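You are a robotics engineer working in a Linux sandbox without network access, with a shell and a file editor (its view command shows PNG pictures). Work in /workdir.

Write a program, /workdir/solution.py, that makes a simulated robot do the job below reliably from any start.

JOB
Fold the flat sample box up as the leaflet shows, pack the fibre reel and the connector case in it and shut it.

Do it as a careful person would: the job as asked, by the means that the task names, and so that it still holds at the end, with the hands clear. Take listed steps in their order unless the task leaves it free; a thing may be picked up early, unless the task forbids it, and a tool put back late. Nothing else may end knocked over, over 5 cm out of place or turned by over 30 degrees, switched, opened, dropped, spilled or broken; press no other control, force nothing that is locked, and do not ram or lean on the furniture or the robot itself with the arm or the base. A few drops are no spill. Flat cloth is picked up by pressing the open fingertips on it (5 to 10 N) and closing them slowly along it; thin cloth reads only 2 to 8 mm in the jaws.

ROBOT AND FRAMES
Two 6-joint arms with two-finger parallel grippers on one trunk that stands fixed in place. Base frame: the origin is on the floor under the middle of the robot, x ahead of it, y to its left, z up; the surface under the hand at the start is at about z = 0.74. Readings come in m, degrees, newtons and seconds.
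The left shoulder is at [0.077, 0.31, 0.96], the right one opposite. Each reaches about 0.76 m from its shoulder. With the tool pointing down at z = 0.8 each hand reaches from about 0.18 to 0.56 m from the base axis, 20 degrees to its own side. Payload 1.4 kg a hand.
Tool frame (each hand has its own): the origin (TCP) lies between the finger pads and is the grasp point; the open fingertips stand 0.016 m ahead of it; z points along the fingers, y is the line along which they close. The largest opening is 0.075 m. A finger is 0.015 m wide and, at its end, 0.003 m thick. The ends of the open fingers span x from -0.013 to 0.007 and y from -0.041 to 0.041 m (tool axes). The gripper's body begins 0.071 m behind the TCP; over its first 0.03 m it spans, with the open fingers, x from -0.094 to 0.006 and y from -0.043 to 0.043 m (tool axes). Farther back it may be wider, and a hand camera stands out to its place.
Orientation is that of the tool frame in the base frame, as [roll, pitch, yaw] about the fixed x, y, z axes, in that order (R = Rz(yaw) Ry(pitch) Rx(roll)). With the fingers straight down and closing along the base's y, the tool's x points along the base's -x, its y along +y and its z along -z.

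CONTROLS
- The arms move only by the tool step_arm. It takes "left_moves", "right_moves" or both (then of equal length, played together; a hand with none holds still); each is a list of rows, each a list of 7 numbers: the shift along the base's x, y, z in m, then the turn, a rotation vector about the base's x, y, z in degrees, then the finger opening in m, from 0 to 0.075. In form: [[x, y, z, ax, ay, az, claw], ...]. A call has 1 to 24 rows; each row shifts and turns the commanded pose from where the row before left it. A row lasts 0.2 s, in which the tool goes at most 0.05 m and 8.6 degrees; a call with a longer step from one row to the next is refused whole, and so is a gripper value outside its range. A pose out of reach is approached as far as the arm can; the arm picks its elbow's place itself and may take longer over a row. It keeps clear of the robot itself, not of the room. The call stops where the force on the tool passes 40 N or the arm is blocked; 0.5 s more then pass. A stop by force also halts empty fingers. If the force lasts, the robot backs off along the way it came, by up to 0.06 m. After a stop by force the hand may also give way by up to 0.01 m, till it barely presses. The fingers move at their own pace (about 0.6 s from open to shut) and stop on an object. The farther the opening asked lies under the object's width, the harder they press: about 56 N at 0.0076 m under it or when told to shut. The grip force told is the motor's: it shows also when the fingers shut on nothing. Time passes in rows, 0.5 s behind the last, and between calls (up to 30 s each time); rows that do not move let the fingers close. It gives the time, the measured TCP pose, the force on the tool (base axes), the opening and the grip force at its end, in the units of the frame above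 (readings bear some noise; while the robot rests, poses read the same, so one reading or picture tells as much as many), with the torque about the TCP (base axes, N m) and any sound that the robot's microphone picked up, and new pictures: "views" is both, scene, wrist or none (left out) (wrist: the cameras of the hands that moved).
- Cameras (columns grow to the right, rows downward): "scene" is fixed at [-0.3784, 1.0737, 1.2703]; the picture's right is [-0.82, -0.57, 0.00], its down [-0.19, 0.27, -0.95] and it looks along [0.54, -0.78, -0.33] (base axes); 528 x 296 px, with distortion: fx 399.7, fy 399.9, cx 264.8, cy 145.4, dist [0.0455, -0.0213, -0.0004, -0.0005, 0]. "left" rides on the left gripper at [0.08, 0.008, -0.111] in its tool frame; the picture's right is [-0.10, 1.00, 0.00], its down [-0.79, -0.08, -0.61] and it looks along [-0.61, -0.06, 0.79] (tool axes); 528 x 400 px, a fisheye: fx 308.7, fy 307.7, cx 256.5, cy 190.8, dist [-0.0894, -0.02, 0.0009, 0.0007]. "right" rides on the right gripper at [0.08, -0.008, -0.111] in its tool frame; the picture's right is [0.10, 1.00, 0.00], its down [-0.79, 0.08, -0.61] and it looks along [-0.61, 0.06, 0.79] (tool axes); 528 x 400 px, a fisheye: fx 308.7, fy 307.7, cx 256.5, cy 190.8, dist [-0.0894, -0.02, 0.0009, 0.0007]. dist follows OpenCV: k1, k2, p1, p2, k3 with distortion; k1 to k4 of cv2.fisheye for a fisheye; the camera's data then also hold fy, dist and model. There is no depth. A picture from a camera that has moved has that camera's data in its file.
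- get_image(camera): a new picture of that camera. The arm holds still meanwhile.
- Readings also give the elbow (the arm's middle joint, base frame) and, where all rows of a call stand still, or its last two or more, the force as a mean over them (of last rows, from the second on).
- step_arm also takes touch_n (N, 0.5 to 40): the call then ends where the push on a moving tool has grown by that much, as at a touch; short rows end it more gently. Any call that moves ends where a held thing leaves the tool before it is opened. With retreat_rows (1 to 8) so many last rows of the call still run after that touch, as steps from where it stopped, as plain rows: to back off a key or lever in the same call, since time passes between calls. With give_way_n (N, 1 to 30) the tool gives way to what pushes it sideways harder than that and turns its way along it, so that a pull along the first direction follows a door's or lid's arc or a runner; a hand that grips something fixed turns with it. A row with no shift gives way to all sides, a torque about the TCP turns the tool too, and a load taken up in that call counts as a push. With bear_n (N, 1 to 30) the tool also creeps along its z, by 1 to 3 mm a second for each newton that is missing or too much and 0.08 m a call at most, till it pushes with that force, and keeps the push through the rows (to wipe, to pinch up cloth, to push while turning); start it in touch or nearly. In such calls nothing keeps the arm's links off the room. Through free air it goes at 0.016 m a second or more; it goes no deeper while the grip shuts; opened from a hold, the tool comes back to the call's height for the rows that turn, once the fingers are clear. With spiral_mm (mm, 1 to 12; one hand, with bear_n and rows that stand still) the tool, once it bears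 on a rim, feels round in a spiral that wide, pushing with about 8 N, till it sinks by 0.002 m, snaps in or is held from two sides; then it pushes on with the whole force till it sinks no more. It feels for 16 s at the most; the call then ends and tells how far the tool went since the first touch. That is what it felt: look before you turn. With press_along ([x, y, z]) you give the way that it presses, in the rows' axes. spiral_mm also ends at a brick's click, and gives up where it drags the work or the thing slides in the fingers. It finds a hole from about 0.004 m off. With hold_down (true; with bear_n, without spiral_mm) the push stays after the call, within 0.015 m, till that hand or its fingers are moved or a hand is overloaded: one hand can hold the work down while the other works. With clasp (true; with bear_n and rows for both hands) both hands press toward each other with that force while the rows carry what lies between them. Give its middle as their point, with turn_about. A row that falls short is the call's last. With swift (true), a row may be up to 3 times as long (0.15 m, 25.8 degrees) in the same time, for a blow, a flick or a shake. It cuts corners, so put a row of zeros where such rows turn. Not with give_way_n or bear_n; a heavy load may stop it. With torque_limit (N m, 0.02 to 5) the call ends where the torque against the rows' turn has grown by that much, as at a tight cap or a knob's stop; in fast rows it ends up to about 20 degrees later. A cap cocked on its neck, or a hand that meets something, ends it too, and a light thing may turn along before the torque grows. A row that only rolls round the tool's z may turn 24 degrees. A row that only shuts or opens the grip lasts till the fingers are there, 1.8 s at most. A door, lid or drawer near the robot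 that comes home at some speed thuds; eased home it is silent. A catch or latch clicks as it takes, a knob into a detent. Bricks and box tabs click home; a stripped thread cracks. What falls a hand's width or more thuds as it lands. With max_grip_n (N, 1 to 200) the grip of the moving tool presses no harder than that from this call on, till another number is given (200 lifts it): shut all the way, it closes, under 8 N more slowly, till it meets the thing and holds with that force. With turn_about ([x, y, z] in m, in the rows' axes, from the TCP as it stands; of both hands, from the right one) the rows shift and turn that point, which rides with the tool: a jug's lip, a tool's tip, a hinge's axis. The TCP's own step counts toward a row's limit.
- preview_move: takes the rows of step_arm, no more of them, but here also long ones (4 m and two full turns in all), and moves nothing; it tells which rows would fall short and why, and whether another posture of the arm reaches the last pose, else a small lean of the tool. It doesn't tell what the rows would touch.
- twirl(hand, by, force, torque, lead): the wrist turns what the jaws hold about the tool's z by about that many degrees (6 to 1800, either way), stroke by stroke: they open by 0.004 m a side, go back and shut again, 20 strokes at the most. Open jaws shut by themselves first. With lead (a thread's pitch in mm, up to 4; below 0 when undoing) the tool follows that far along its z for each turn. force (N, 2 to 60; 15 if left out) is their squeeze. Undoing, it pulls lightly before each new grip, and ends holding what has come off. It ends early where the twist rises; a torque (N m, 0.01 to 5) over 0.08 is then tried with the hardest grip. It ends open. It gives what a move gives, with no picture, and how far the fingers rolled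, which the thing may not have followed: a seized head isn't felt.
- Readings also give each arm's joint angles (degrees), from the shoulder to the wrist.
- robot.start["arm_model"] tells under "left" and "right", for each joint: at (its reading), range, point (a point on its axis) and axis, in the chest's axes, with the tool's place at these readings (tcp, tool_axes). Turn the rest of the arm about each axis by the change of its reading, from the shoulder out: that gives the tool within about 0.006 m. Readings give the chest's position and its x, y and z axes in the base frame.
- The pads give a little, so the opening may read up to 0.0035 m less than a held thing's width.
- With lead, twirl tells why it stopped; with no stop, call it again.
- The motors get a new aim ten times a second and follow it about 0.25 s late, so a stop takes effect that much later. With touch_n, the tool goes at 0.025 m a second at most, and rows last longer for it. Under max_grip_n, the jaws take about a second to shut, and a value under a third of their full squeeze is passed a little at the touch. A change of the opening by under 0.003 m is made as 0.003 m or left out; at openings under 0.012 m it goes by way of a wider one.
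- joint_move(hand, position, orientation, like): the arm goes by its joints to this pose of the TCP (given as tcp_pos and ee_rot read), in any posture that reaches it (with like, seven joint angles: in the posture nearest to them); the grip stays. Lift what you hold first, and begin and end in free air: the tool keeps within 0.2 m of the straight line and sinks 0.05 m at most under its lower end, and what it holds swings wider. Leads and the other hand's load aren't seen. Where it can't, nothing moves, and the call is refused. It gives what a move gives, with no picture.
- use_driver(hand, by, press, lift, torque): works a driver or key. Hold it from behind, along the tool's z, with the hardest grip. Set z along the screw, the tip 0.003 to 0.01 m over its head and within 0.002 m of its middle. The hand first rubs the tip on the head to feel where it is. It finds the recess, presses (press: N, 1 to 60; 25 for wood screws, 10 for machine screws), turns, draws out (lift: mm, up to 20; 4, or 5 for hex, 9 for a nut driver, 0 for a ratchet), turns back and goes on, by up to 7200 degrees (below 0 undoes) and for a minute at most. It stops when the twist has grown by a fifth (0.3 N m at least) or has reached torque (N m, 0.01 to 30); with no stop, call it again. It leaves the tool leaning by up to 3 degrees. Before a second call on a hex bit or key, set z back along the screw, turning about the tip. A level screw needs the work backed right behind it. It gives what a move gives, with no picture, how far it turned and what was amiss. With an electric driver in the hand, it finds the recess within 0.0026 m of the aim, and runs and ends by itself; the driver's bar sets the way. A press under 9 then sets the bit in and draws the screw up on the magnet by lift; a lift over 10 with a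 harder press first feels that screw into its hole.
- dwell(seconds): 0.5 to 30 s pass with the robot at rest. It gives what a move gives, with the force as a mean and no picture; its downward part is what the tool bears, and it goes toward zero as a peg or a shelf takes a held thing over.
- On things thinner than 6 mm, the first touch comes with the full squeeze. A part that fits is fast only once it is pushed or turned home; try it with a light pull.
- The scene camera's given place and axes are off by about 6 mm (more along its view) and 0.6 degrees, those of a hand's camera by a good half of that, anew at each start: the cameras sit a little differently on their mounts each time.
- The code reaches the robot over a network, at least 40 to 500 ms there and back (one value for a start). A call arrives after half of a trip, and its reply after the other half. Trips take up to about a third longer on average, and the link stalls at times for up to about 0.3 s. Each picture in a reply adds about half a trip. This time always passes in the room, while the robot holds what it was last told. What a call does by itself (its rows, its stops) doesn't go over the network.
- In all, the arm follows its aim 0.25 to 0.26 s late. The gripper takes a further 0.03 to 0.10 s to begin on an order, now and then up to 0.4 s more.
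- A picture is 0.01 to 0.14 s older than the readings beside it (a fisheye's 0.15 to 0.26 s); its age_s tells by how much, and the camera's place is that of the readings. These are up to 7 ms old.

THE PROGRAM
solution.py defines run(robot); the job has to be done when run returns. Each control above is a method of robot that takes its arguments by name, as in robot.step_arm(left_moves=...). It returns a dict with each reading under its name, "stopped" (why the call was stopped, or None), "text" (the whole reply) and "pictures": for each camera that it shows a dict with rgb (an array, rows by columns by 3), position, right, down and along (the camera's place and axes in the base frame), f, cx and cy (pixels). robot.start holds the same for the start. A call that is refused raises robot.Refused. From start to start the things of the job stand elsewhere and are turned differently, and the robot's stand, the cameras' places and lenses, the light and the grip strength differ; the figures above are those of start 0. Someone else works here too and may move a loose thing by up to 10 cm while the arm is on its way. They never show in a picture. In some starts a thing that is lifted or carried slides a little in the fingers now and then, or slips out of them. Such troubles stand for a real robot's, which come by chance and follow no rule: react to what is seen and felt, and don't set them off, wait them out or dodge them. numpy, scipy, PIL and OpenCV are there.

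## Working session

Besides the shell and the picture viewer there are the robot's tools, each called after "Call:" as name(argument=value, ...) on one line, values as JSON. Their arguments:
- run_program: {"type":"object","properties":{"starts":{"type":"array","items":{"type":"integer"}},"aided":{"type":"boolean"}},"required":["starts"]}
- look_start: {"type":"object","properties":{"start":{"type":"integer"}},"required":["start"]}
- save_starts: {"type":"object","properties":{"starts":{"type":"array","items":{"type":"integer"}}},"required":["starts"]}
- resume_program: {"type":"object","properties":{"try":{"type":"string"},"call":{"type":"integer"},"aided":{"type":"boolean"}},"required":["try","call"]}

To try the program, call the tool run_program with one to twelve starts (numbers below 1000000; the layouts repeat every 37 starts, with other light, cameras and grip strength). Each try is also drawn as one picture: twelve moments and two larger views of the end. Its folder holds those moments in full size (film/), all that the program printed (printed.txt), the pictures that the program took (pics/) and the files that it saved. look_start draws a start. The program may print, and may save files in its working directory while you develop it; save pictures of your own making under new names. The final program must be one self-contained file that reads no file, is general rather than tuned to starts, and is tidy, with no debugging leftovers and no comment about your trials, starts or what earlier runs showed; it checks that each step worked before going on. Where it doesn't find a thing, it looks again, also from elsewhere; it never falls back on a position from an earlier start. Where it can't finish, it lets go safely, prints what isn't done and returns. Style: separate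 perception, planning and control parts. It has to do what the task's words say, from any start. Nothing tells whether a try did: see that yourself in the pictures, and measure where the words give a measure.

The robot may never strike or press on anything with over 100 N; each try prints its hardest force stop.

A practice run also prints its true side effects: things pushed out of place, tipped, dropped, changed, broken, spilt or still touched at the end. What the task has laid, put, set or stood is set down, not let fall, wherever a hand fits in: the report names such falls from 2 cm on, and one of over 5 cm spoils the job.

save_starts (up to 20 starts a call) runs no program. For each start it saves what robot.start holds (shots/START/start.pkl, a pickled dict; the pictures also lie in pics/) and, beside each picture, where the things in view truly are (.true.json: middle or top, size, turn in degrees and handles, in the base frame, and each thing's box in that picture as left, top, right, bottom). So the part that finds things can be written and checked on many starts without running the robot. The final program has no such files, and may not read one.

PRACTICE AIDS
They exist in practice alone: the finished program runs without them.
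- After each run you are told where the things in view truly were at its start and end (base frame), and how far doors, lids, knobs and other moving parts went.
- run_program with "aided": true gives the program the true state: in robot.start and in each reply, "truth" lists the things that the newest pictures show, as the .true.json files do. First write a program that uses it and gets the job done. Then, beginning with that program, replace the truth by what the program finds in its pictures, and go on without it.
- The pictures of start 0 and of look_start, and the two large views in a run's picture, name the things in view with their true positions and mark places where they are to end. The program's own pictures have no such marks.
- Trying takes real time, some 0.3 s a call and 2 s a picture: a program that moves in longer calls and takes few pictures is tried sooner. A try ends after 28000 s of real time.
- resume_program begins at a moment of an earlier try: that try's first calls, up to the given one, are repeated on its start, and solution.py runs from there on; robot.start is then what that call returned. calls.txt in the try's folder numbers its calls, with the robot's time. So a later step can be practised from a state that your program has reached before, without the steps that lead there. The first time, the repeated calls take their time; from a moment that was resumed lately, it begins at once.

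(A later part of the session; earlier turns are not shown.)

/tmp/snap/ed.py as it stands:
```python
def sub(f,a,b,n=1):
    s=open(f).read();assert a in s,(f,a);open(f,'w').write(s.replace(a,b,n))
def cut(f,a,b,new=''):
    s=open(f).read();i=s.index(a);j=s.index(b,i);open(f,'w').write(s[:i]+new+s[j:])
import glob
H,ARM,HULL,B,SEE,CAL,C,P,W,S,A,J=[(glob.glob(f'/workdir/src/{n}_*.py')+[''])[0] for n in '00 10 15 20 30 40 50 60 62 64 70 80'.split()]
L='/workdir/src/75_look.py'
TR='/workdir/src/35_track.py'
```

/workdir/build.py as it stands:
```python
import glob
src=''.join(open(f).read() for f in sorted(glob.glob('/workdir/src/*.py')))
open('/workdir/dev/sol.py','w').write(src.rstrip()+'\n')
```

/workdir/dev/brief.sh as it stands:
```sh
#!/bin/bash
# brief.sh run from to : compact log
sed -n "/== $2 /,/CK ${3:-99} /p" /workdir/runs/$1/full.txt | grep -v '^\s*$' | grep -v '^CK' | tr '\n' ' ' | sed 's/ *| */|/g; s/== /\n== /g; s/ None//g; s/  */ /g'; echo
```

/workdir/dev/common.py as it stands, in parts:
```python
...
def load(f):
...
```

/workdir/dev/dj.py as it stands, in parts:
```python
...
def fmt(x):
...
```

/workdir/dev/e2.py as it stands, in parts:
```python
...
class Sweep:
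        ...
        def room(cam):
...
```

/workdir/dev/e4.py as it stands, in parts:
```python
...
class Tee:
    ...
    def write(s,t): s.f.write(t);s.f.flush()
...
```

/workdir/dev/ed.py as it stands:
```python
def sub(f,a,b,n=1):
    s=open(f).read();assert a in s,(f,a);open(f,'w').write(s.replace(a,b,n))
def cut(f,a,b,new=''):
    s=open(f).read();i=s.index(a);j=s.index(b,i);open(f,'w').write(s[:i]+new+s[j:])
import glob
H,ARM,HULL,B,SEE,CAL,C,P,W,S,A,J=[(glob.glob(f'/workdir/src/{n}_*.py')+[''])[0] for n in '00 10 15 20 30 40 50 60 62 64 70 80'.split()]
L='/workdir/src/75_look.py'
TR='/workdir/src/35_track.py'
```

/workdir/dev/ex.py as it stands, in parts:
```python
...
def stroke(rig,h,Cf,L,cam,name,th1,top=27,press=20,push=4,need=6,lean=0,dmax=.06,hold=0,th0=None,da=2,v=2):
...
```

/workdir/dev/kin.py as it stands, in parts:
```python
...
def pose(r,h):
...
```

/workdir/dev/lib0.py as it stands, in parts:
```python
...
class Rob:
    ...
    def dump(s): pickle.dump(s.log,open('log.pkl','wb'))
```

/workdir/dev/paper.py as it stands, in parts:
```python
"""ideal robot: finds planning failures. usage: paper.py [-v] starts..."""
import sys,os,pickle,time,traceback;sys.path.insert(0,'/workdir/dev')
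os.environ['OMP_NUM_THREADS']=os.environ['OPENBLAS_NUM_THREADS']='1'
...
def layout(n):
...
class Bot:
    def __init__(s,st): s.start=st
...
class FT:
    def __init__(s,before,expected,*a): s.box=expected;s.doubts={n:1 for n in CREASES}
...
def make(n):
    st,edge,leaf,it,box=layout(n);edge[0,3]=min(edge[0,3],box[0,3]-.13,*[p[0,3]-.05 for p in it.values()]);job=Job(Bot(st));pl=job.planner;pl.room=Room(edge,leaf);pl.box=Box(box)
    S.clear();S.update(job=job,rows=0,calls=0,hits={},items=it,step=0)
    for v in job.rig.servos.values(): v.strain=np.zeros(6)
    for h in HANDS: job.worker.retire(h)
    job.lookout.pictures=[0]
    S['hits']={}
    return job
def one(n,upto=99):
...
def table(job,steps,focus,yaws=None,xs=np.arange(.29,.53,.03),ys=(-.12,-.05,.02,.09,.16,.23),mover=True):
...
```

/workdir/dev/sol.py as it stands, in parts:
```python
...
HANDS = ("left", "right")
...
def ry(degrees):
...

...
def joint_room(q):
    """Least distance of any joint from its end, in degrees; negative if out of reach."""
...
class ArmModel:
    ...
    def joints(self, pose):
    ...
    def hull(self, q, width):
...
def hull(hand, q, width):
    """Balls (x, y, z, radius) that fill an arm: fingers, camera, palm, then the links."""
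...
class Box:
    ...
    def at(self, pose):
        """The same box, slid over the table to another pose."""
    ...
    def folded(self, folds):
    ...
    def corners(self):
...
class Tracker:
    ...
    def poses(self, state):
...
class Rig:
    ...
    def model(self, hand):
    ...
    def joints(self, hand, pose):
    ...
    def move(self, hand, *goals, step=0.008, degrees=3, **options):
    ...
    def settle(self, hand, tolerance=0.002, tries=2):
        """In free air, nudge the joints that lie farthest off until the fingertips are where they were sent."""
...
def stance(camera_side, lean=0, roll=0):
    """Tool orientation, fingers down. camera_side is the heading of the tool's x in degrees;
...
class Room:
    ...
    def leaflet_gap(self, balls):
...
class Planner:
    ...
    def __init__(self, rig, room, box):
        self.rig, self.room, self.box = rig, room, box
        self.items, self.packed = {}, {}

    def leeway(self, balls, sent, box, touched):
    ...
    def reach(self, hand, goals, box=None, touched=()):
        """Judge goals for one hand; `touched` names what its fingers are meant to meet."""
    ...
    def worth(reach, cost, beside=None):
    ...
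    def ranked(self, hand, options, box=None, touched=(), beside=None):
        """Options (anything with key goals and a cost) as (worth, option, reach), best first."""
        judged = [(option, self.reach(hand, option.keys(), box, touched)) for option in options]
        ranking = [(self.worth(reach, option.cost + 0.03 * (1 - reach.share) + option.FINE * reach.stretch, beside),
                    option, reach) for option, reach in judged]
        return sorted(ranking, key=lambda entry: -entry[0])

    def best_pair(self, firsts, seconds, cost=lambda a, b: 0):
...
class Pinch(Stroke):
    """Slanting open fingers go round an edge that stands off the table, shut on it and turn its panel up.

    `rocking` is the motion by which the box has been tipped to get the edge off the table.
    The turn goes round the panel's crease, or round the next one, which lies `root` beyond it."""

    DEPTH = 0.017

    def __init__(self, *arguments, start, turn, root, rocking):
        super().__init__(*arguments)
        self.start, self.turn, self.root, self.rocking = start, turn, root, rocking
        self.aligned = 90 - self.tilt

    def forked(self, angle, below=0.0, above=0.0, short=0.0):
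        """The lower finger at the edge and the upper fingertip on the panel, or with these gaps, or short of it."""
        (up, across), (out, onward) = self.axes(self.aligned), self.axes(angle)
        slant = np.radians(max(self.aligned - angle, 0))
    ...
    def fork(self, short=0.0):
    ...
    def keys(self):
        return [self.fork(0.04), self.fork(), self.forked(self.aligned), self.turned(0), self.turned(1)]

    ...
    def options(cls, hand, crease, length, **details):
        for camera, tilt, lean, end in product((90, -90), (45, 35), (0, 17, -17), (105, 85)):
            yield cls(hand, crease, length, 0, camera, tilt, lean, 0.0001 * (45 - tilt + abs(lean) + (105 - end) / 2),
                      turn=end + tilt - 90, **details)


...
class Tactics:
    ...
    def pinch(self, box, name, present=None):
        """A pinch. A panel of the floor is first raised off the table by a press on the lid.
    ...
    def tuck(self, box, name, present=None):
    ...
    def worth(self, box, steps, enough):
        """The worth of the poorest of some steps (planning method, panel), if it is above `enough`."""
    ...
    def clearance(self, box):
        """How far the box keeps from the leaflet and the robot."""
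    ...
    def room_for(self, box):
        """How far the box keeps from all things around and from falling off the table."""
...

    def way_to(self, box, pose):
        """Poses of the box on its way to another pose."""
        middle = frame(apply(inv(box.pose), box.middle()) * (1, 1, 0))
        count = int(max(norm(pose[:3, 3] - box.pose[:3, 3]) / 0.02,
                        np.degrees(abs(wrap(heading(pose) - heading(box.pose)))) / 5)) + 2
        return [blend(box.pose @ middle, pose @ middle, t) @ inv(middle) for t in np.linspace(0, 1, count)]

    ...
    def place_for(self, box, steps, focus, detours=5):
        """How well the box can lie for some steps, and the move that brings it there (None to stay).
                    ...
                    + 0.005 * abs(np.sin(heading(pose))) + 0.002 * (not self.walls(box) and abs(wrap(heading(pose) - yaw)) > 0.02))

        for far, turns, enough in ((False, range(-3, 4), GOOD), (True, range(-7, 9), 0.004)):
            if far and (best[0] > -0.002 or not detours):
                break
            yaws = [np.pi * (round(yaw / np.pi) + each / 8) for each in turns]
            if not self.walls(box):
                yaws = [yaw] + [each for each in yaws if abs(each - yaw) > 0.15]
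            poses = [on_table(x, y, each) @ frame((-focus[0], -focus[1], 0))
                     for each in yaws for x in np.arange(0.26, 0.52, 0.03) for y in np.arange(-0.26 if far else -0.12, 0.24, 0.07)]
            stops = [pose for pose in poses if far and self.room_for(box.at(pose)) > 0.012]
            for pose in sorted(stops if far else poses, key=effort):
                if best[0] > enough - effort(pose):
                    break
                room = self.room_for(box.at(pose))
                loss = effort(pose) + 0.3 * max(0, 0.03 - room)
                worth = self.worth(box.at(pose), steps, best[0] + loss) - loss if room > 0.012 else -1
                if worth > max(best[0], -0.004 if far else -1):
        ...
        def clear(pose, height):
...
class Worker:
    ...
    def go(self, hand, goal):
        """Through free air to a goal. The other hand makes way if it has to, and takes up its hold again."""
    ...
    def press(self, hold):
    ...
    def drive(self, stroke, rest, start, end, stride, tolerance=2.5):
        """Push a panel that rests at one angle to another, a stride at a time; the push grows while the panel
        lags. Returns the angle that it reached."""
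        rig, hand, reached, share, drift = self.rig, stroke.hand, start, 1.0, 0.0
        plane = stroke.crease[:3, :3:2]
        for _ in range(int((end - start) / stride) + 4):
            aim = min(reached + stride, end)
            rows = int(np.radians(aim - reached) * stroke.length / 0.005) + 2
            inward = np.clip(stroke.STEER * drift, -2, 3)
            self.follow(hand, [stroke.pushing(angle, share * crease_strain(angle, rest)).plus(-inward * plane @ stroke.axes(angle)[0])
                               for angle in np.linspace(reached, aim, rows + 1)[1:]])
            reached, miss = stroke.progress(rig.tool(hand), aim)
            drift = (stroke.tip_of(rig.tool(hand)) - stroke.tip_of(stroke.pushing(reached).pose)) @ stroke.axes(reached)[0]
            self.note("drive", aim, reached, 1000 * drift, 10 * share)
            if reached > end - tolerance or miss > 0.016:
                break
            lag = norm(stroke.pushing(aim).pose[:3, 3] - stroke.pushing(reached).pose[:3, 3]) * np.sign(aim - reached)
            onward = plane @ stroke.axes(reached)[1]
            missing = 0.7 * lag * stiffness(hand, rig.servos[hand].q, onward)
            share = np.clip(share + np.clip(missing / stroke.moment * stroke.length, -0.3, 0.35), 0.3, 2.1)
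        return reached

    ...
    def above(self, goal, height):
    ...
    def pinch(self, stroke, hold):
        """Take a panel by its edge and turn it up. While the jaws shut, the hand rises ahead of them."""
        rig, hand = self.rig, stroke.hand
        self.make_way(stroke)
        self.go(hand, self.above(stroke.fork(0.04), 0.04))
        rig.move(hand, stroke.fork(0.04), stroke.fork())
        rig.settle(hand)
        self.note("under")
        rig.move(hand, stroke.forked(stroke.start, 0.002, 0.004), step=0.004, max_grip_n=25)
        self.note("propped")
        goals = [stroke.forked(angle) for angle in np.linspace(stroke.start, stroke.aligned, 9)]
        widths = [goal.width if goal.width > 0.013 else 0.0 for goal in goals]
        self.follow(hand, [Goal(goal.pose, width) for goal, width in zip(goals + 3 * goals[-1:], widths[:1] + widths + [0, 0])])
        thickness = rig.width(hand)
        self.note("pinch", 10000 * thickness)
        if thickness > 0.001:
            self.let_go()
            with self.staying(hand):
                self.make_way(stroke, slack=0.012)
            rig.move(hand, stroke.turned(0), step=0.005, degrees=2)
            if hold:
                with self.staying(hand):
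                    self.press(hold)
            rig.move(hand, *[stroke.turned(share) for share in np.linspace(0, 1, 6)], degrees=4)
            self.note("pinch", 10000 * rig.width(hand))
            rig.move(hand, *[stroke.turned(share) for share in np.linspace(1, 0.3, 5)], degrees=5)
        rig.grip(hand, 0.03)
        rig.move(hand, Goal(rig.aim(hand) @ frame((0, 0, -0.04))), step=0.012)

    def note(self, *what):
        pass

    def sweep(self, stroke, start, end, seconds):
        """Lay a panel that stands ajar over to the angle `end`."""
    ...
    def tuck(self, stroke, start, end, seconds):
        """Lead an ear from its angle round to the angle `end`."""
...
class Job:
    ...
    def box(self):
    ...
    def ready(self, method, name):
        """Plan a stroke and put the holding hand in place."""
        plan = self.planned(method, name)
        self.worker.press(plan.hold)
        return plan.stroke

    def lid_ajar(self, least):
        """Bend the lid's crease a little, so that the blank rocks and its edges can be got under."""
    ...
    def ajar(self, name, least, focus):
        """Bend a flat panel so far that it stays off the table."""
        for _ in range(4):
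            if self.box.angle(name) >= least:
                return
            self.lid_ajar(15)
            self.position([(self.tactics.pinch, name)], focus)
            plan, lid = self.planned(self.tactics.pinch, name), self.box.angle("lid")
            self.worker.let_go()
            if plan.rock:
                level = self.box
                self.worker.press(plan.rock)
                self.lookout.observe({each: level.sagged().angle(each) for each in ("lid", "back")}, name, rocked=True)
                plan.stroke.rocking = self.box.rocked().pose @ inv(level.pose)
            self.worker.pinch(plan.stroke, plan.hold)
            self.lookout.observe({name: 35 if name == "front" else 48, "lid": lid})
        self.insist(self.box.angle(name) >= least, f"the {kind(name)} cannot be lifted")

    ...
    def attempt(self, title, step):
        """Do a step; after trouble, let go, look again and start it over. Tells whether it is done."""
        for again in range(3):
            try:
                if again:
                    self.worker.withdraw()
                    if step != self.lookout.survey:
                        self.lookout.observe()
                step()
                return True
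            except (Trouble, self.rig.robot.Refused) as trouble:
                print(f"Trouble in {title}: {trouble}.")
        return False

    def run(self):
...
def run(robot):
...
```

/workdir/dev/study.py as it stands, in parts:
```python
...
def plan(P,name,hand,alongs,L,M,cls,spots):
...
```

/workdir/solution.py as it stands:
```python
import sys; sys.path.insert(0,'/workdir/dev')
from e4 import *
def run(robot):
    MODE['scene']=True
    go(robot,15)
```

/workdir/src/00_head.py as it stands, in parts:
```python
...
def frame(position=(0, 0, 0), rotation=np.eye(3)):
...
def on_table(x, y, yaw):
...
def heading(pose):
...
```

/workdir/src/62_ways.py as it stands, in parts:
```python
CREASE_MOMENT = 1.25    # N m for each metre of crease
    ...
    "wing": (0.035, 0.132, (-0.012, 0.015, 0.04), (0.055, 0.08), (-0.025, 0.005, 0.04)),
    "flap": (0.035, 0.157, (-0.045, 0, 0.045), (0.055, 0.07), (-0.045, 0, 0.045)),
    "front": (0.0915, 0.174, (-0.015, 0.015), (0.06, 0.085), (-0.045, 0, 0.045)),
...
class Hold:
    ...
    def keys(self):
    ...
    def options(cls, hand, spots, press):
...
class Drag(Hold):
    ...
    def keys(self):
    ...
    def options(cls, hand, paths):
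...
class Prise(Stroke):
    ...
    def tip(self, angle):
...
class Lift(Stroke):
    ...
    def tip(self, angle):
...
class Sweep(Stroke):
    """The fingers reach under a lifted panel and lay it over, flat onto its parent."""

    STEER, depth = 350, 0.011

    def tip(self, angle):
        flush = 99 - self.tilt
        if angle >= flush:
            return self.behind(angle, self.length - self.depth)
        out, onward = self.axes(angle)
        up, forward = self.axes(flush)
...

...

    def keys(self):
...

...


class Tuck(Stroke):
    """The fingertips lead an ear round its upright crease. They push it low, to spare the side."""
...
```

```bash
cd /workdir && cat > /tmp/e.py <<'EOF'
import sys; sys.path.insert(0,'/workdir/dev')
from ed import *
sub(W,"    DEPTH = 0.017\n\n    def __init__(self, *arguments, start, turn","    DEPTH, SHORT = 0.017, 0.022\n\n    def __init__(self, *arguments, start, turn")
sub(W,"return [self.fork(0.04), self.fork(),","return [self.fork(self.SHORT), self.fork(),")
sub(W,"product((90, -90), (45, 35), (0, 17, -17), (105, 85)):\n            yield cls(hand, crease, length, 0, camera, tilt, lean, 0.0001 * (45 - tilt + abs(lean) + (105 - end) / 2),\n                      turn=end + tilt - 90, **details)",
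"product((90, -90), (45, 35, 29), (0, 17, -17), (105, 85)):\n            cost = 0.0001 * ((45 - tilt) ** 2 / 8 + abs(lean) + (105 - end) / 2)\n            yield cls(hand, crease, length, 0, camera, tilt, lean, cost, turn=end + tilt - 90, **details)")
sub(A,"""        self.go(hand, self.above(stroke.fork(0.04), 0.04))
        rig.move(hand, stroke.fork(0.04), stroke.fork())
""","""        self.go(hand, self.above(stroke.fork(stroke.SHORT), 0.04))
        rig.settle(hand, 0.005, 1)
        rig.move(hand, stroke.fork(stroke.SHORT), stroke.fork())
""")
sub(S,"""            poses = [on_table(x, y, each) @ frame((-focus[0], -focus[1], 0))
                     for each""","""            poses = [self.off_leaflet(box, on_table(x, y, each) @ frame((-focus[0], -focus[1], 0)))
                     for each""")
sub(S,'''    def way_to(self, box, pose):''','''    def off_leaflet(self, box, pose):
        """A pose of the box, drawn back a little if that gets it clear of the leaflet."""
        lack = 0.015 - self.planner.room.leaflet_gap(np.pad(box.at(pose).corners(), ((0, 0), (0, 1))))
        return frame((-lack / 0.88, 0, 0)) @ pose if 0 < lack < 0.022 else pose

    def way_to(self, box, pose):''')
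f='/workdir/dev/paper.py'
sub(f,"st,edge,leaf,it,box=layout(n);edge","st,edge,leaf,it,box=layout(n);leaf[0,3]-=float(os.environ.get('LEAF',.045));edge")
EOF
python3 /tmp/e.py; python3 build.py; cat > /tmp/d.py <<'EOF'
import sys;sys.path.insert(0,'/workdir/dev')
import pickle,time
import paper
from paper import *
n,t,l,r,job,T=pickle.load(open('/workdir/runs/092_start37/ck_3.pkl','rb'))
b=job.box;t=job.tactics
c=time.process_time();w,m=t.place_for(b,[(t.pinch,('side',-1))],(-.06,0));print(w,fmt(m),time.process_time()-c)
p=t.pinch(b.at(m.poses[-1]),('side',-1));print(p.worth,fmt(p.stroke),fmt(p.rock))
EOF
python3 /tmp/d.py; python3 dev/paper.py 0 3 7 18
```

```text
0.009318908263084708 Carry:r->[0.42 0.02],0 1.7248304960000003
0.015331778962247751 Pinch:r(-90,29,0)@[ 0.34 -0.02] Hold:l@[0.38 0.18]z[-0.1 -0.2]
0: 0.42,0.16,4 e0.26 L0.56,-0.03 | 2:m 3:m 4:m 5:m 6:m 7:m 8:m 9:m 10:mm 11:m 13:2 15:3 | 435c 917s cpu68 
3: 0.35,0.07,168 e0.17 L0.53,-0.03 | 3:m 4:m 6:m 7:m 8:m-9 9:m 10:m 11:mm 13:m2 14:m 15:m | 446c 943s cpu138 
7: 0.38,0.24,13 e0.20 L0.51,0.24 | 2:m 3:mm 4:m 5:m 6:m FAIL 7 the hands cannot get at the back ear | 192c 436s cpu78 
18: 0.40,0.05,11 e0.23 L0.54,0.17 | 3:m 4:m 5:m 6:m 7:m 8:m 9:mm 10:m 11:m 13:m | 438c 913s cpu108 
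```

```bash
cd /workdir && dev/brief.sh 092_start46 12 12 | cut -c1-2500; for s in 39 40 42 46 51; do dev/brief.sh 092_start$s 15 | cut -c1-900; done
```

```text
== 12 creasing the flap position 17|plan flap 14 Pinch:l(90,35,0)@[ 0.3 -0.01]|=1|=1|24=52|26=101|fit 78 88 3|[549] fr=89-4 rim=80 in=99 lid=20 flap=52 sR=92 beR=94 wR=98 sL=89 beL=96 wL=98 [0.453 0.203] 134 err -0,-2,-0.4 position 17 Carry:l->[0.38 0.26],180|wall 24|fit 80|[563] fr=89-4 rim=80 in=99 lid=20 flap=52 sR=92 beR=94 wR=98 sL=89 beL=96 wL=98 [0.38 0.261] 180 err -1,-1,-0.3 plan flap 17 Sweep:r(90,33,0)@[ 0.38 -0. ] Hold:l@[0.33 0.07]z[ 0.1 -0.1]|64,70,-1,10=67|87,102,3,9=98|119,126,6,6=122|fit 81 83 2|[580] fr=89-5 rim=80 in=99 lid=18 flap=62 sR=92 beR=94 wR=98 sL=89 beL=96 wL=98 [0.382 0.262] 179 err -1,-1,-0.3 

== 15 shutting the lid position 12|plan back 9 Shut:l(-90,45,0)@[0.35 0.03] Hold:r@[ 0.4 -0.11]z[-0.2 0.6]|98,99,-1,10=56+42+72|121,124,0,7=72+50+72|143,144,-0,4=86+59+72|156,0,[ 1.9 -4.2]=89+69+72|157,2,[-1.8 -1.2]=91+66+94|160,4,[-6. -1.6]=91+68+117|163,4,[2.7 1.6]=91+72+104|168,4,[4.7 1.3]=91+76+102|174,3,[ 7.3 -2.4]=91+83+95|fit 71 18 4|fit 74 35 3|[694] fr=89 rim=79 in=100 bk=87+3 lid=91-5 flap=88 sR=91 beR=91+4 wR=96-16 sL=91 beL=91 wL=97-4 [ 0.375 -0.041] 20 err -0,-0,0.1 [702] final fr=89 rim=79 in=100 bk=87 lid=91 flap=88 sL=91 feL=90 beL=91 wL=97 sR=91 feR=90 beR=91 wR=96 [ 0.392 -0.038] 20.5 tilt 0 

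== 15 shutting the lid position 11 Carry:l->[0.38 0.05],180|wall 70|fit 79|[705] fr=89-3 rim=82-6 in=97+6 bk=40 lid=38 flap=72 sR=92 beR=95 wR=98 sL=91 beL=100 wL=99 [0.377 0.049] 180 err 2,-2,0.2 plan back 12 Shut:r(90,45,0)@[ 0.38 -0.03] Hold:l@[0.38 0.12]z[-0. -0.6]|100,102,1,10=56+45+72|124,124,1,7=70+54+72|143,144,0,6=83+63+72|156,2,[ 0.5707 -1.0213]=88+69+72|157,4,[-0.5837 1.0427]=91+65+90|160,6,[-3.9 -0.1]=91+68+112|163,5,[3. 0.6]=91+75+103|168,5,[ 5.8 -0.8]=91+77+100|174,5,[-3.1 -0.1]=91+92+89|fit 85 29 4|fit 72 21 3|[737] fr=89-3 rim=83-8 in=96+8 bk=87 lid=90 flap=88 sR=92 beR=92 wR=98 sL=91 beL=92+9 wL=99-19 [0.378 0.052] 180 err 1,-0,-0.2 [745] final fr=89 rim=83 in=96 bk=87 lid=90 flap=88 sL=91 feL=90 beL=92 wL=99 sR=92 feR=90 beR=92 wR=98 [0.364 0.055] 180.0 tilt 0 

== 15 shutting the lid position 9|plan back 6 Shut:l(-90,45,0)@[0.38 0.04] Hold:r@[ 0.43 -0.1 ]z[0. 0.6]|90,93,6,10=53+37+64|115,115,-2,7=69+45+64|137,138,1,8=87+50+64|143,144,1,5=90+53+64|156,-0,[ 1.3 -0.747]=91+65+64|157,-1,[ 3.2 -0.1]=91+64+83|160,3,[-6.6 0. ]=91+64+117|163,4,[4.7 0.5]=91+67+103|168,3,[7.2 1.3]=91+72+101|174,4,[8.2 1.5]=91+80+96|fit 63 26 4|fit 60 62 3|fit 66 73 2|[688] fr=90 rim=78 in=101 bk=88+3 lid=93 flap=87-62 sR=92 beR=94+6 wR=99-15 sL=91 beL=94 wL=97+9 [ 0.409 -0.035] 21 err 3,0,0.4 [696] final fr=90 rim=78 in=101 bk=88 lid=93 flap=87 sL=91 feL=90 beL=94 wL=97 sR=92 feR=90 beR=94 wR=99 [ 0.419 -0.034] 21.2 tilt 0 

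== 15 shutting the lid position 7 Carry:l->[0.38 0.05],180|wall 91|fit 83|[687] fr=89-5 rim=80 in=99 bk=35 lid=30-3 flap=62 sR=92 beR=94+3 wR=98 sL=89 beL=96+3 wL=98 [0.385 0.043] -180 err -1,-2,-0.3 plan back 7 Shut:r(90,45,0)@[ 0.38 -0.04] Hold:l@[0.38 0.12]z[-0. -0.6]|86,87,0,10=51+34+62|109,110,2,8=66+42+62|132,132,-1,7=81+49+62|143,144,0,7=90+51+62|156,-0,[0.8035 0.0685]=91+65+62|157,-0,[ 1.8 -0.7]=91+65+84|160,2,[-6.8 -1.7]=91+66+117|163,2,[ 5.8 -1.9]=91+69+102|163,2,[ 7.1 -2.8]=91+70+101|163,2,[ 7.6 -2.7]=91+70+100|168,2,[ 7.9 -2.2]=91+70+99|174,1,[ 8.3 -2.2]=90+73+99|fit 82 25 4|fit 63 28 4|[721] fr=89-5 rim=80 in=99 bk=88-3 lid=94-4 flap=85 sR=92 beR=94 wR=98 sL=90 beL=93+6 wL=98 [0.387 0.05 ] -179 err -1,1,-0.2 [729] final fr=89 rim=80 in=99 bk=88 lid=94 flap=85 sL=90 feL=90 beL=93 wL=98 sR=92 feR=90 beR=94 wR=98 [0.381 0.05 ] -179.4 tilt 0 

== 15 shutting the lid position 6 Carry:l->[ 0.41 -0.02],180|wall 96|fit 75|[720] fr=89-3 rim=80 in=99 bk=35 lid=30 flap=73+5 sR=92 beR=98 wR=98 sL=89 beL=92 wL=98 [ 0.406 -0.019] 179 err -1,-1,0.0 plan back 7 Shut:r(90,45,0)@[ 0.4 -0.1] Hold:l@[0.41 0.05]z[-0. -0.6]|87,89,1,10=52+35+73|111,113,3,7=66+43+73|135,135,1,4=80+54+73|143,142,2,4=85+56+73|156,0,[-1.6 3.1]=91+63+73|157,1,[ 1.6 -2.6]=91+65+83|160,4,[-2.3 -3.6]=91+65+105|163,4,[3.4 0.2]=91+70+104|168,3,[4.9 0.2]=90+77+102|174,3,[-5.8 -1. ]=90+92+88|fit 83 29 4|fit 78 36 3|[749] fr=89-3 rim=80 in=99 bk=87 lid=91 flap=88 sR=92 beR=92+5 wR=98 sL=90 beL=91+4 wL=98 [ 0.406 -0.016] 179 err -4,1,-0.4 [757] final fr=89 rim=80 in=99 bk=87 lid=91 flap=88 sL=90 feL=90 beL=91 wL=98 sR=92 feR=90 beR=92 wR=98 [ 0.4 -0.018] 178.8 tilt 0 
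```

```bash
cd /workdir && for d in runs/091_start*; do echo $d $(grep -o "off .*" $d/full.txt | head -1); done; dev/brief.sh 092_start51 12 12 | cut -c1-2500; python3 dev/paper.py -v -u7 7 | tail -32 | cut -c1-200
```

```text
runs/091_start37 off [-7.1 0.8] -0.0 edge 0.164 leaf [0.545 0. ] -4
runs/091_start39 off [-15.6 -2.8] -0.2 edge 0.203 leaf [0.57 0.13] -8
runs/091_start40 off [13.6 -3.3] -0.4 edge 0.185 leaf [ 0.58 -0.07] 4
runs/091_start42 off [-8.4 -1.6] -0.6 edge 0.311 leaf [0.705 0.2 ] 8
runs/091_start44 off [-20.1 4.8] 0.3 edge 0.155 leaf [0.54 0.245] -12
runs/091_start46 off [4.3 0.5] 0.3 edge 0.278 leaf [0.7 0. ] -12
runs/091_start47 off [-13.4 -3.2] -0.3 edge 0.305 leaf [0.69 0.2 ] -4
runs/091_start51 off [2.8 1.7] 0.3 edge 0.323 leaf [0.75 0.14] -8
runs/091_start57 off [-10.7 -0.7] 0.4 edge 0.263 leaf [ 0.665 -0.035] -4
runs/091_start58 off [-3. 4.1] 0.2 edge 0.32 leaf [0.75 0.22] -8

== 12 creasing the flap position 17|plan flap 14 Pinch:r(90,45,0)@[ 0.38 -0.09]|=1|=1|26=40|26=81|fit 65 32 3|fit 72 51 2|[537] fr=89 rim=81 in=98 lid=20 flap=41 sR=92 beR=98 wR=99 sL=89 beL=92 wL=98 [0.435 0.16 ] 158 err -2,1,-0.2 position 19|plan flap 16 Sweep:r(90,22,18)@[ 0.37 -0.1 ] Hold:l@[ 0.36 -0.02]z[ 0.1 -0.4]|53,63,1,10=60|80,105,39,9=49|fit 79 88 3|[553] fr=89 rim=81 in=98 lid=18 flap=37 sR=92 beR=98 wR=99 sL=89 beL=92 wL=98 [0.435 0.16 ] 158 err -2,-1,0.0 position 19|plan flap 16 Sweep:r(90,22,18)@[ 0.38 -0.1 ] Hold:l@[ 0.36 -0.02]z[ 0.1 -0.4]|49,68,4,10=61|85,109,35,8=49|fit 59 83 4|fit 82 91 2|[571] fr=89-3 rim=81 in=98 lid=18 flap=37 sR=92 beR=98 wR=99 sL=89 beL=92 wL=98 [0.434 0.16 ] 159 err -2,0,0.4 position 19|plan flap 16 Sweep:r(90,22,18)@[ 0.38 -0.1 ] Hold:l@[ 0.36 -0.02]z[ 0.1 -0.4]|49,67,0,10=64|84,108,31,8=50|fit 58 77 4|fit 82 90 2|[589] fr=89-3 rim=81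 in=98 lid=18 flap=38 sR=92 beR=98 wR=98 sL=89 beL=92 wL=98 [0.433 0.16 ] 159 err -2,0,0.7 Trouble in creasing the flap: the flap springs back. fit 79|[598] fr=89-3 rim=81 in=98 lid=18 flap=38 sR=92 beR=98 wR=98 sL=89 beL=92 wL=98 [0.433 0.16 ] 159 err -1,-1,0.2 position 19|plan flap 16 Sweep:r(90,22,18)@[ 0.38 -0.1 ] Hold:l@[ 0.36 -0.02]z[ 0.1 -0.4]|50,69,1,10=66|86,111,34,8=50|fit 66 85 3|fit 81 90 2|[615] fr=89-3 rim=81-3 in=98 lid=18 flap=38 sR=92 beR=98 wR=98 sL=89 beL=92 wL=98 [0.433 0.16 ] 159 err -3,-0,0.6 position 19|plan flap 16 Sweep:r(90,22,-18)@[ 0.34 -0.09] Hold:l@[ 0.36 -0.02]z[ 0.3 -0.3]|50,67,-0,10=67|84,109,5,7=107|126,134,6,4=128|138,143,6,3=139|fit 76 60 2|[633] fr=89-3 rim=81-3 in=98 lid=18 flap=73-4 sR=92 beR=98 wR=98+3 sL=89 beL=92 wL=98 [0.434 0.158] 159 err -3,-1,0.1 
== 1 clearing the table
   transfer reel 15 right [ 280. -435.] 14
   transfer case 15 right [ 385. -435.] 14
== 2 loosening the lid
   position 4 Slide:['l']->[ 0.35 -0.04],13
   plan lid 18 Prise:l(-90,-1,0)@[0.36 0.09] Hold:r@[0.37 0.07]z[0.1 0.1] None
   position 17 None
   plan lid 14 Lift:l(-90,35,-15)@[0.36 0.09] Hold:r@[0.33 0.06]z[0.1 0.1] None
== 3 raising a side
   position -2 Slide:['l', 'r']->[ 0.32 -0.05],0
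   position -1 Slide:['l', 'r']->[ 0.29 -0.1 ],-22
   plan ('side', 1) 8 Pinch:r(90,29,17)@[ 0.36 -0.17] None Hold:l@[0.32 0.07]z[ 0.1 -0.1]
   position 18 None
   plan ('side', 1) 15 Sweep:r(90,22,18)@[ 0.36 -0.17] Hold:l@[ 0.31 -0.06]z[-0.2 -0.6] None
== 4 raising a side
   position 7 Carry:r->[ 0.41 -0.1 ],22
   plan ('side', -1) 13 Pinch:r(90,29,-17)@[ 0.34 -0.17] None Hold:l@[0.34 0.05]z[-0.1 -0.2]
   position 19 None
   plan ('side', -1) 16 Sweep:r(90,22,-18)@[ 0.34 -0.17] Hold:l@[ 0.36 -0.07]z[ 0.1 -0.2] None
== 5 tucking in a front ear
   position 13 Carry:r->[0.32 0.02],-0
   plan ('front ear', 1) 15 Tuck:r(-25,0,-25)@[ 0.41 -0.05] Hold:l@[0.28 0.12]z[-0.1 -0.2] None
== 6 tucking in a front ear
   position 11 Carry:l->[0.38 0.04],22
   plan ('front ear', -1) 18 Tuck:r(0,0,-14)@[ 0.33 -0.06] Hold:l@[0.38 0.15]z[ 0.1 -0.1] None
== 7 tucking in a back ear
   position -185 Carry:r->[ 0.48 -0.2 ],68
   position -173 None
   plan ('back ear', 1) -176 Tuck:r(-25,0,-14)@[ 0.45 -0.09] Hold:l@[ 0.37 -0.2 ]z[ 0.2 -0.6] None
7: 0.38,0.24,13 e0.20 L0.51,0.24 | 2:m 3:mm 4:m 5:m 6:m FAIL 7 the hands cannot get at the back ear | 192c 436s cpu77 Traceback (most recent call last):
  File "/workdir/dev/paper.py", line 95, in one
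    try: f()
         ~^^
  File "/workdir/dev/sol.py", line 3070, in tuck_ear
    self.worker.tuck(self.ready(self.tactics.tuck, name), self.box.angle(name), end, seconds)
                     ~~~~~~~~~~^^^^^^^^^^^^^^^^^^^^^^^^^
  File "/workdir/dev/sol.py", line 2993, in ready
    plan = self.planned(method, name)
  File "/workdir/dev/sol.py", line 2988, in planned
    raise Trouble(f"the hands cannot get at the {kind(name)}")
sol.Trouble: the hands cannot get at the back ear
```

```bash
cd /workdir && cat > /tmp/d.py <<'EOF'
import sys;sys.path.insert(0,'/workdir/dev')
import pickle,time
import paper
from paper import *
job=one(7,6);job.rig.robot=None;pickle.dump(job,open('/tmp/j7.pkl','wb'))
b=job.box;t=job.tactics
print(b.pose[:2,3],np.degrees(heading(b.pose)),{k:round(v) for k,v in b.folds.items()},job.planner.room.edge[:2,3],job.planner.room.leaflet[:2,3],np.degrees(heading(job.planner.room.leaflet)),t.room_for(b),t.clearance(b))
table(job,[(t.tuck,('back ear',1))],(0.06,0.07),yaws=[-45,-22.5,0,22.5],xs=np.arange(.29,.47,.03),ys=(-.19,-.12,-.05,.02,.09,.16))
EOF
python3 /tmp/d.py; cat > dev/dr.py <<'EOF'
"""drive statistics by stroke kind: dr.py RUN"""
import sys,re,glob,collections,numpy as np
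D=collections.defaultdict(list)
for f in [g for r in sys.argv[1:] for g in glob.glob(f'/workdir/runs/{r}_*/full.txt')]:
    for m in re.finditer(r"plan \(?'?([a-z ]+)'?(?:, -?1\))? -?\d+ (\w+):[^|]*\|((?: *-?\d+,-?\d+,-?\d+,\d+=[^|]*\|)+)",open(f).read().replace('\n',' ')):
        rows=[[float(x) for x in r.split('=')[0].split(',')] for r in m[3].split('|')[:-1]];D[m[2],m[1]].append(rows)
for k,L in D.items():
    print(k,len(L))
    for i in range(7):
        R=np.array([r[i] for r in L if len(r)>i and abs(r[i][2])<15])
        if len(R)>1: print(f'   aim {R[:,0].mean():.0f} over {np.mean(R[:,1]-R[:,0]):.0f}±{np.std(R[:,1]-R[:,0]):.0f} drift {R[:,2].mean():.1f}±{R[:,2].std():.1f} share {R[:,3].mean():.1f}',end=';')
    print()
EOF
python3 dev/dr.py 092
```

```text
7: 0.38,0.24,13 e0.20 L0.51,0.24 | 2:m 3:mm 4:m 5:m 6:m | 183c 412s cpu24 
[0.379 0.038] 22.5 {'lid': 26, 'back': -5, ('side', 1): 89, ('side', -1): 89, ('front ear', 1): 86, ('front ear', -1): 86} [0.203 0.014] [0.505 0.24 ] -8.0 0.018394847392435965 0.018394847392435965
yaw -45 cols y (-0.19, -0.12, -0.05, 0.02, 0.09, 0.16)
0.29        r-89        r-84        r-79        r-74        r-69        r-64
0.32        r-59        r-54        r-49        r-44        r-39        r-34
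0.35        r-29        r-24        r-19        r-17        r-17        r-17
0.38          r1        r-10        r-16        r-26        r-17         r-9
0.41     -56|-99        r-14        r-42        r-52        r-43        r-35
0.44          r7        r-19        r-68        r-78        r-70        r-61
yaw -22 cols y (-0.19, -0.12, -0.05, 0.02, 0.09, 0.16)
0.29        r-78        r-74        r-69        r-64        r-59        r-54
0.32        r-49        r-44        r-39        r-34        r-29        r-24
0.35        r-19        r-14         r-9         r-4         r-3         r-3
0.38         r-3     -99|-99          r8      -99|11      -99|11      -99|11
0.41          r2          r3        r-18         r-9         r-1          r8
0.44        r-20        r-21        r-44        r-36        r-27        r-18
yaw 0 cols y (-0.19, -0.12, -0.05, 0.02, 0.09, 0.16)
0.29        r-38        r-33        r-29        r-24        r-22        r-22
0.32        r-23        r-19        r-19        r-19        r-19        r-19
0.35        r-23         r11         r11         r11         r11         r11
0.38        r-23       -99|5      -99|11      -99|11      -99|11      -99|11
0.41        r-22      -99|15      -99|15      -99|15      -99|15      -99|15
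0.44        r-19          r3        r-11         r-3          r6      -99|15
yaw 22 cols y (-0.19, -0.12, -0.05, 0.02, 0.09, 0.16)
0.29        r-45        r-41        r-41        r-41        r-41        r-41
0.32        r-41        r-40        r-40        r-40        r-40        r-40
0.35        r-38        r-22        r-22        r-22        r-22        r-22
0.38        r-50         r-9         r-9         r-9         r-9         r-9
0.41        r-57         r11      -99|15      -99|15      -99|15        r-10
0.44        r-48          r4      -99|15         r12      -99|15        r-17
('Lift', 'lid') 7
   aim 24 over 0±1 drift 0.4±3.9 share 10.0;   aim 44 over 0±0 drift -0.1±0.6 share 9.3;   aim 60 over 0±1 drift -0.3±1.4 share 7.9;
('Sweep', 'side') 14
   aim 58 over 3±6 drift -0.2±1.8 share 10.0;   aim 78 over 8±7 drift 1.0±1.7 share 9.6;   aim 102 over 3±6 drift 0.3±1.6 share 8.1;   aim 123 over 0±4 drift 1.4±2.6 share 7.4;   aim 140 over -5±4 drift 0.2±1.0 share 7.0;   aim 152 over -9±6 drift 0.3±1.7 share 8.8;   aim 158 over -11±2 drift -0.1±1.6 share 11.8;
('Tuck', 'front ear') 11
   aim 16 over 8±4 drift 0.2±2.3 share 10.0;   aim 69 over 3±3 drift 1.4±1.7 share 7.0;   aim 113 over -0±1 drift 2.5±2.5 share 5.1;   aim 152 over 0±3 drift -0.2±2.3 share 6.0;   aim 161 over -0±3 drift -0.2±2.1 share 5.6;
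('Tuck', 'back ear') 11
   aim 14 over 8±3 drift 0.4±2.1 share 10.0;   aim 67 over 2±2 drift 0.7±1.7 share 7.1;   aim 110 over 0±2 drift 2.0±1.8 share 5.5;   aim 152 over -1±3 drift 0.1±2.7 share 5.5;   aim 171 over -1±2 drift -1.1±1.6 share 5.6;   aim 171 over -3±1 drift -2.0±0.8 share 8.3;
('Roll', 'front') 5
   aim 61 over 2±1 drift -2.0±0.6 share 10.0;   aim 92 over 4±2 drift -0.4±1.0 share 9.0;   aim 120 over 11±2 drift 2.8±1.7 share 10.0;   aim 155 over 4±2 drift 1.6±1.2 share 7.0;   aim 181 over -3±2 drift 0.4±1.7 share 4.4;   aim 185 over 1±2 drift 0.0±1.4 share 6.4;
('Sweep', 'wing') 9
   aim 64 over 4±3 drift 0.3±1.3 share 10.0;   aim 85 over 6±3 drift 0.7±1.3 share 9.3;   aim 109 over 5±4 drift 0.6±0.8 share 8.1;   aim 131 over -2±4 drift 0.0±2.2 share 7.2;   aim 146 over -0±3 drift -0.1±2.1 share 7.7;   aim 162 over 2±5 drift -0.3±1.9 share 7.8;   aim 172 over 0±1 drift -0.6±2.1 share 7.6;
('Sweep', 'flap') 11
   aim 54 over 12±5 drift 0.6±1.4 share 10.0;   aim 82 over 18±4 drift 4.6±3.7 share 8.6;   aim 119 over 5±9 drift -0.3±5.5 share 5.5;   aim 132 over 4±2 drift 1.2±2.8 share 5.5;
('Shut', 'back') 5
   aim 92 over 2±1 drift 1.4±2.4 share 10.0;   aim 116 over 1±1 drift 0.8±1.7 share 7.2;   aim 138 over 1±0 drift 0.2±0.7 share 5.8;   aim 143 over 0±1 drift 1.0±0.8 share 5.3;
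```

```bash
cd /workdir && cat > /tmp/d.py <<'EOF'
import sys;sys.path.insert(0,'/workdir/dev')
import pickle,time
import paper
from paper import *
job=pickle.load(open('/tmp/j7.pkl','rb'))
b=job.box;t=job.tactics;pl=job.planner;name=('back ear',1)
for x,y,yaw in ((.38,-.12,0),(.38,-.05,0),(.41,-.12,0),(.41,-.05,0),(.38,-.05,-22.5),(.38,.02,0)):
    box=b.at(on_table(x,y,np.radians(yaw))@frame((-.06,-.07,0)))
    crease = box.folded({("side", name[1]): 85}).crease(name, -0.012 * name[1])
    for hand in HANDS:
        R=pl.ranked(hand,Tuck.options(hand, crease, 0.04, CREASE_MOMENT * 0.038),box,[name,('side',1)])
        o=R[0][1];m=job.rig.model(hand)
        print(x,y,yaw,hand,[round(1000*r[0]) for r in R[:3]],fmt(o),[(round(joint_room(m.joints(g.pose))),round(1000*pl.reach(hand,[g],box,[name,('side',1)]).leeway),round(1000*pl.room.leaflet_gap(m.hull(m.joints(g.pose),0)))) for g in o.keys()])
    p=t.tuck(box,name);print('  ->',round(1000*p.worth),p.stroke and fmt(p.stroke),p.hold and fmt(p.hold))
EOF
python3 /tmp/d.py; grep -n "^class Tuck" -A32 src/62_ways.py | tail -20; grep -n "^class Hold" -A42 src/62_ways.py
```

```text
0.38 -0.12 0 left [-260, -422, -752] Tuck:l(0,0,-25)@[ 0.41 -0.12] [(-8, -65, -12), (-18, -80, 74), (-20, -83, 88)]
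0.38 -0.12 0 right [-256, -752, -753] Tuck:r(25,0,-3)@[ 0.41 -0.12] [(-7, -63, 4), (31, 34, 108), (37, 39, 143)]
  -> -1000 None None
0.38 -0.05 0 left [-212, -213, -273] Tuck:l(0,0,-25)@[ 0.41 -0.05] [(0, -53, -38), (-10, -68, 75), (-14, -74, 65)]
281-        return self.goal(self.behind(angle, self.length) - 0.024 * self.axes(angle)[1], angle=angle)
282-
283-    def keys(self):
284-        return [self.ready(-30), self.pushing(90), self.pushing(160)]
285-
286-    @classmethod
287-    def options(cls, hand, crease, length, moment):
288-        for camera, lean in product((0, -25, 25), (-3, -14, -25)):
289-            yield cls(hand, crease, length, moment, camera, 0, lean, 0.0001 * (abs(camera) + abs(lean + 12)))
290-
291-
292-class Roll(Stroke):
293-    """The inner finger of the open hand raises the front wall and rolls the inner wall over,
294-    while the outer finger backs the front wall. The angle is that of the inner wall."""
295-
296-    RIM, RADIUS, DEPTH, THICK, SEAT = 0.0068, 0.029, 0.012, 0.009, 17
297-
298-    def rotation(self, angle):
299-        return ry(-np.interp(angle, (200, 255), (self.tilt, 0))) @ stance(self.camera, self.lean)
300-
18:class Hold:
19-    """Shut fingers that press a spot of the card onto the table. Until then the spot stands off by `sprung`."""
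20-
21-    FINE = 0.0001
22-
23-    def __init__(self, hand, spot, rotation, press, cost=0.0):
24-        self.hand, self.spot, self.rotation, self.press, self.cost = hand, spot, rotation, press, cost
25-        self.corner = lowest_corner(rotation)
26-        self.sprung = np.zeros(3)
27-
28-    def goal(self, height=0.0, force=(0, 0, 0), sprung=0.0):
29-        point = self.spot + height * UP + sprung * self.sprung
30-        return Goal(placed(point, self.rotation, self.corner), 0.0, force, self.corner)
31-
32-    def pressing(self, against=(0, 0, 0)):
33-        """Press, and meet the level part of a force that the other hand puts on the card."""
34-        along = self.rotation[:, 2] * 0.3 * self.press * max(0, 1 - norm(against) / 3)
35-        return self.goal(0, (along - against) * (1, 1, 0) - self.press * UP)
36-
37-    def keys(self):
38-        return [self.pressing()]
39-
40-    @classmethod
41-    def options(cls, hand, spots, press):
42-        s = 1 if hand == "left" else -1
43-        for spot, direction, angle, camera in product(spots, (75, 105, 135), (12, 27, 40), (-90, 90, 180)):
44-            yield cls(hand, spot, tilted(s * direction, angle, s * (direction + camera)), press, 0.0001 * angle)
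45-
46-
47-class Drag(Hold):
48-    """Fingers that press on a thing and slide it over the table, along a path of points."""
49-
50-    def __init__(self, hand, path, rotation, cost=0.0):
51-        super().__init__(hand, path[0], rotation, 8.0, cost)
52-        self.path = np.asarray(path)
53-
54-    def sliding(self, share):
55-        marks = np.linspace(0, 1, len(self.path))
56-        point, before, after = np.array([np.interp([share, share - 0.05, share + 0.05], marks, axis) for axis in self.path.T]).T
57-        force = self.press * (0.55 * (after - before) / (norm(after - before) + 0.0003) - UP)
58-        return Goal(placed(point, self.rotation, self.corner), 0.0, force, self.corner)
59-
60-    def keys(self):Traceback (most recent call last):
  File "/tmp/d.py", line 13, in <module>
    print(x,y,yaw,hand,[round(1000*r[0]) for r in R[:3]],fmt(o),[(round(joint_room(m.joints(g.pose))),round(1000*pl.reach(hand,[g],box,[name,('side',1)]).leeway),round(1000*pl.room.leaflet_gap(m.hull(m.joints(g.pose),0)))) for g in o.keys()])
                                                                                                                                                                                                 ~~~~~~^^^^^^^^^^^^^^^^^^^^
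  File "/workdir/dev/sol.py", line 229, in hull
    return carried(self.base, hull(self.hand, q + self.errors[6:], width))
                                              ~~^~~~~~~~~~~~~~~~~
TypeError: unsupported operand type(s) for +: 'NoneType' and 'float'
```

```bash
cd /workdir && cat > /tmp/e.py <<'EOF'
import sys; sys.path.insert(0,'/workdir/dev')
from ed import *
f='/workdir/dev/paper.py'
sub(f,"leaf[0,3]-=float(os.environ.get('LEAF',.045));edge","leaf[0,3]=max(.53,leaf[0,3]-float(os.environ.get('LEAF',.03)));edge[0,3]=leaf[0,3]-.365;edge")
sub(W,'"flap": (0.035, 0.157,','"flap": (0.035, 0.12,')
sub(W,"    STEER, depth = 350, 0.011\n\n    def tip(self, angle):\n        flush","    STEER, FIRST, depth = 350, 0.85, 0.012\n\n    def tip(self, angle):\n        flush")
sub(A,"self.rig, stroke.hand, start, 1.0, 0.0","self.rig, stroke.hand, start, stroke.FIRST, 0.0")
sub(P,"        self.items, self.packed = {}, {}\n","        self.items, self.packed, self.tried = {}, {}, []\n")
sub(P,'''        ranking = [(self.worth(reach, option.cost + 0.03 * (1 - reach.share) + option.FINE * reach.stretch, beside),
                    option, reach) for option, reach in judged]
        return sorted(ranking, key=lambda entry: -entry[0])
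''','''        ranking = [(self.worth(reach, self.cost(option) + 0.03 * (1 - reach.share) + option.FINE * reach.stretch, beside),
                    option, reach) for option, reach in judged]
        return sorted(ranking, key=lambda entry: -entry[0])

    def cost(self, option):
        """An option costs more if one like it has been tried in this step, evidently in vain."""
        return option.cost + 0.003 * sum(stroke.resembles(option) for stroke in self.tried)
''')
sub(J,'''        self.worker.press(plan.hold)
        return plan.stroke
''','''        self.worker.press(plan.hold)
        self.planner.tried.append(plan.stroke)
        return plan.stroke
''')
sub(J,"            self.worker.pinch(plan.stroke, plan.hold)\n","            self.worker.pinch(plan.stroke, plan.hold)\n            self.planner.tried.append(plan.stroke)\n")
sub(J,'''Tells whether it is done."""
''','''Tells whether it is done."""
        self.planner.tried.clear()
''')
EOF
python3 /tmp/e.py; sed -n 1,3p src/62_ways.py; grep -n "^class Stroke" -A48 src/62_ways.py
```

```text
CREASE_MOMENT = 1.25    # N m for each metre of crease

# kind of panel: reach from crease to edge, length of crease, places along it, places of the holding hand
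101:class Stroke:
102-    """The way of the fingertips round a crease, in the crease's frame; angles are the panel's."""
103-
104-    FINE, STEER = 0.0005, 0
105-    MIDDLE = np.array([0.001, 0, TIP])
106-
107-    def __init__(self, hand, crease, length, moment, camera, tilt, lean, cost=0.0):
108-        self.hand, self.crease, self.length, self.moment, self.cost = hand, crease, length, moment, cost
109-        self.camera, self.tilt, self.lean = camera, tilt, lean
110-
111-    def rotation(self, angle):
112-        return ry(-self.tilt) @ stance(self.camera, self.lean)
113-
114-    def ahead(self, direction, angle=0):
115-        """How far the shut fingertips reach from their middle in a direction."""
116-        along = self.rotation(angle)[::2].T @ direction
117-        return abs(along[:2]) @ (0.006, 0.003)
118-
119-    def goal(self, tip, force=(0, 0), angle=0):
120-        pose = self.crease @ placed((tip[0], 0, tip[1]), self.rotation(angle), self.MIDDLE)
121-        return Goal(pose, 0.0, self.crease[:3, :3] @ (force[0], 0, force[1]))
122-
123-    def tip_of(self, tool):
124-        return apply(inv(self.crease) @ tool, self.MIDDLE)[::2]
125-
126-    @staticmethod
127-    def axes(angle):
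128-        """Directions out along the panel and round the crease."""
129-        cosine, sine = np.cos(np.radians(angle)), np.sin(np.radians(angle))
130-        return np.array([-cosine, sine]), np.array([sine, cosine])
131-
132-    def behind(self, angle, radius):
133-        """Where the fingertips are when they push on the panel's outer face."""
134-        out, onward = self.axes(angle)
135-        return radius * out - (CARD / 2 + self.ahead(onward, angle)) * onward
136-
137-    def progress(self, tool, near):
138-        """The angle, near a guess, that the stroke has come to, and how far the tool is off its way there."""
139-        angles = near + np.arange(-40, 25, 0.5)
140-        misses = [norm(self.tip_of(self.pushing(angle).pose) - self.tip_of(tool)) for angle in angles]
141-        return angles[np.argmin(misses)], min(misses)
142-
143-    def force(self, angle, inward, share=1.0):
144-        out, onward = self.axes(angle)
145-        return share * self.moment / self.length * onward - inward * out
146-
147-
148-class Prise(Stroke):
149-    """Upright fingertips bear on the cut edge of a long flat panel and lift it by friction."""
```

```bash
cd /workdir && cat > /tmp/e.py <<'EOF'
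import sys; sys.path.insert(0,'/workdir/dev')
from ed import *
sub(W,"    FINE, STEER = 0.0005, 0\n","    FINE, STEER, FIRST = 0.0005, 0, 1.0\n")
sub(W,'''    def rotation(self, angle):
        return ry(-self.tilt) @ stance(self.camera, self.lean)
''','''    def resembles(self, option):
        return type(option) is type(self) and (option.hand, option.camera, option.lean) == (self.hand, self.camera, self.lean)

    def rotation(self, angle):
        return ry(-self.tilt) @ stance(self.camera, self.lean)
''')
EOF
python3 /tmp/e.py; python3 build.py; cat > final.py <<'EOF'
"""dev/sol.py without the debugging hook -> final/solution.py"""
import re,os,ast,subprocess
subprocess.run(['python3','/workdir/build.py'])
s=open('/workdir/dev/sol.py').read()
s=s.replace('    def note(self, *what):\n        pass\n\n','')
s=re.sub(r'(?m)^ *self\.(worker\.)?note\(.*\)\n','',s)
assert 'note(' not in s
ast.parse(s)
os.makedirs('/workdir/final',exist_ok=True);open('/workdir/final/solution.py','w').write(s);print(len(s.splitlines()),'lines')
EOF
python3 final.py; (timeout 570 python3 dev/paper.py 7 3 2 23 15 26 > /tmp/p1.txt 2>&1); cat /tmp/p1.txt
```

```text
3205 lines
7: 0.38,0.24,13 e0.17 L0.53,0.24 | 2:m 3:m 4:m 5:m 6:m 8:m 9:m 10:m 11:m 13:m | 431c 906s cpu71 
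3: 0.35,0.07,168 e0.18 L0.54,-0.03 | 3:m 4:m 5:m 6:m 7:m 8:m 9:m 10:m 11:mm 13:-0 14:m 15:m | 450c 965s cpu116 
2: 0.38,0.11,-11 e0.20 L0.56,0.15 | 3:m 4:m 5:m 6:m 8:m 9:m 10:m 11:m 13:m | 423c 870s cpu71 
23: 0.43,0.20,8 e0.20 L0.56,0.17 | 2:m 4:m 5:m 6:m 7:m 8:m 10:m 11:m 13:m | 420c 885s cpu69 
15: 0.37,0.23,-32 e0.19 L0.60,-0.07 | 2:m 3:m 4:m 5:m 6:m 7:m 8:m 9:m 10:m 11:m 13:m | 437c 915s cpu75 
26: 0.43,0.16,-18 e0.22 L0.58,0.10 | 2:m 3:m 4:m 5:m 6:m 7:m 8:m 9:m 10:m 11:m 13:m | 438c 927s cpu70 
```

```bash
cd /workdir; nohup nice -n 15 python3 dev/paper.py 0 1 4 5 6 8 9 10 11 12 13 14 16 17 18 19 20 21 22 24 25 27 28 29 30 31 32 33 34 35 36 > /tmp/p2.txt 2>&1 &
sleep 3; echo started
```

```text
started
```

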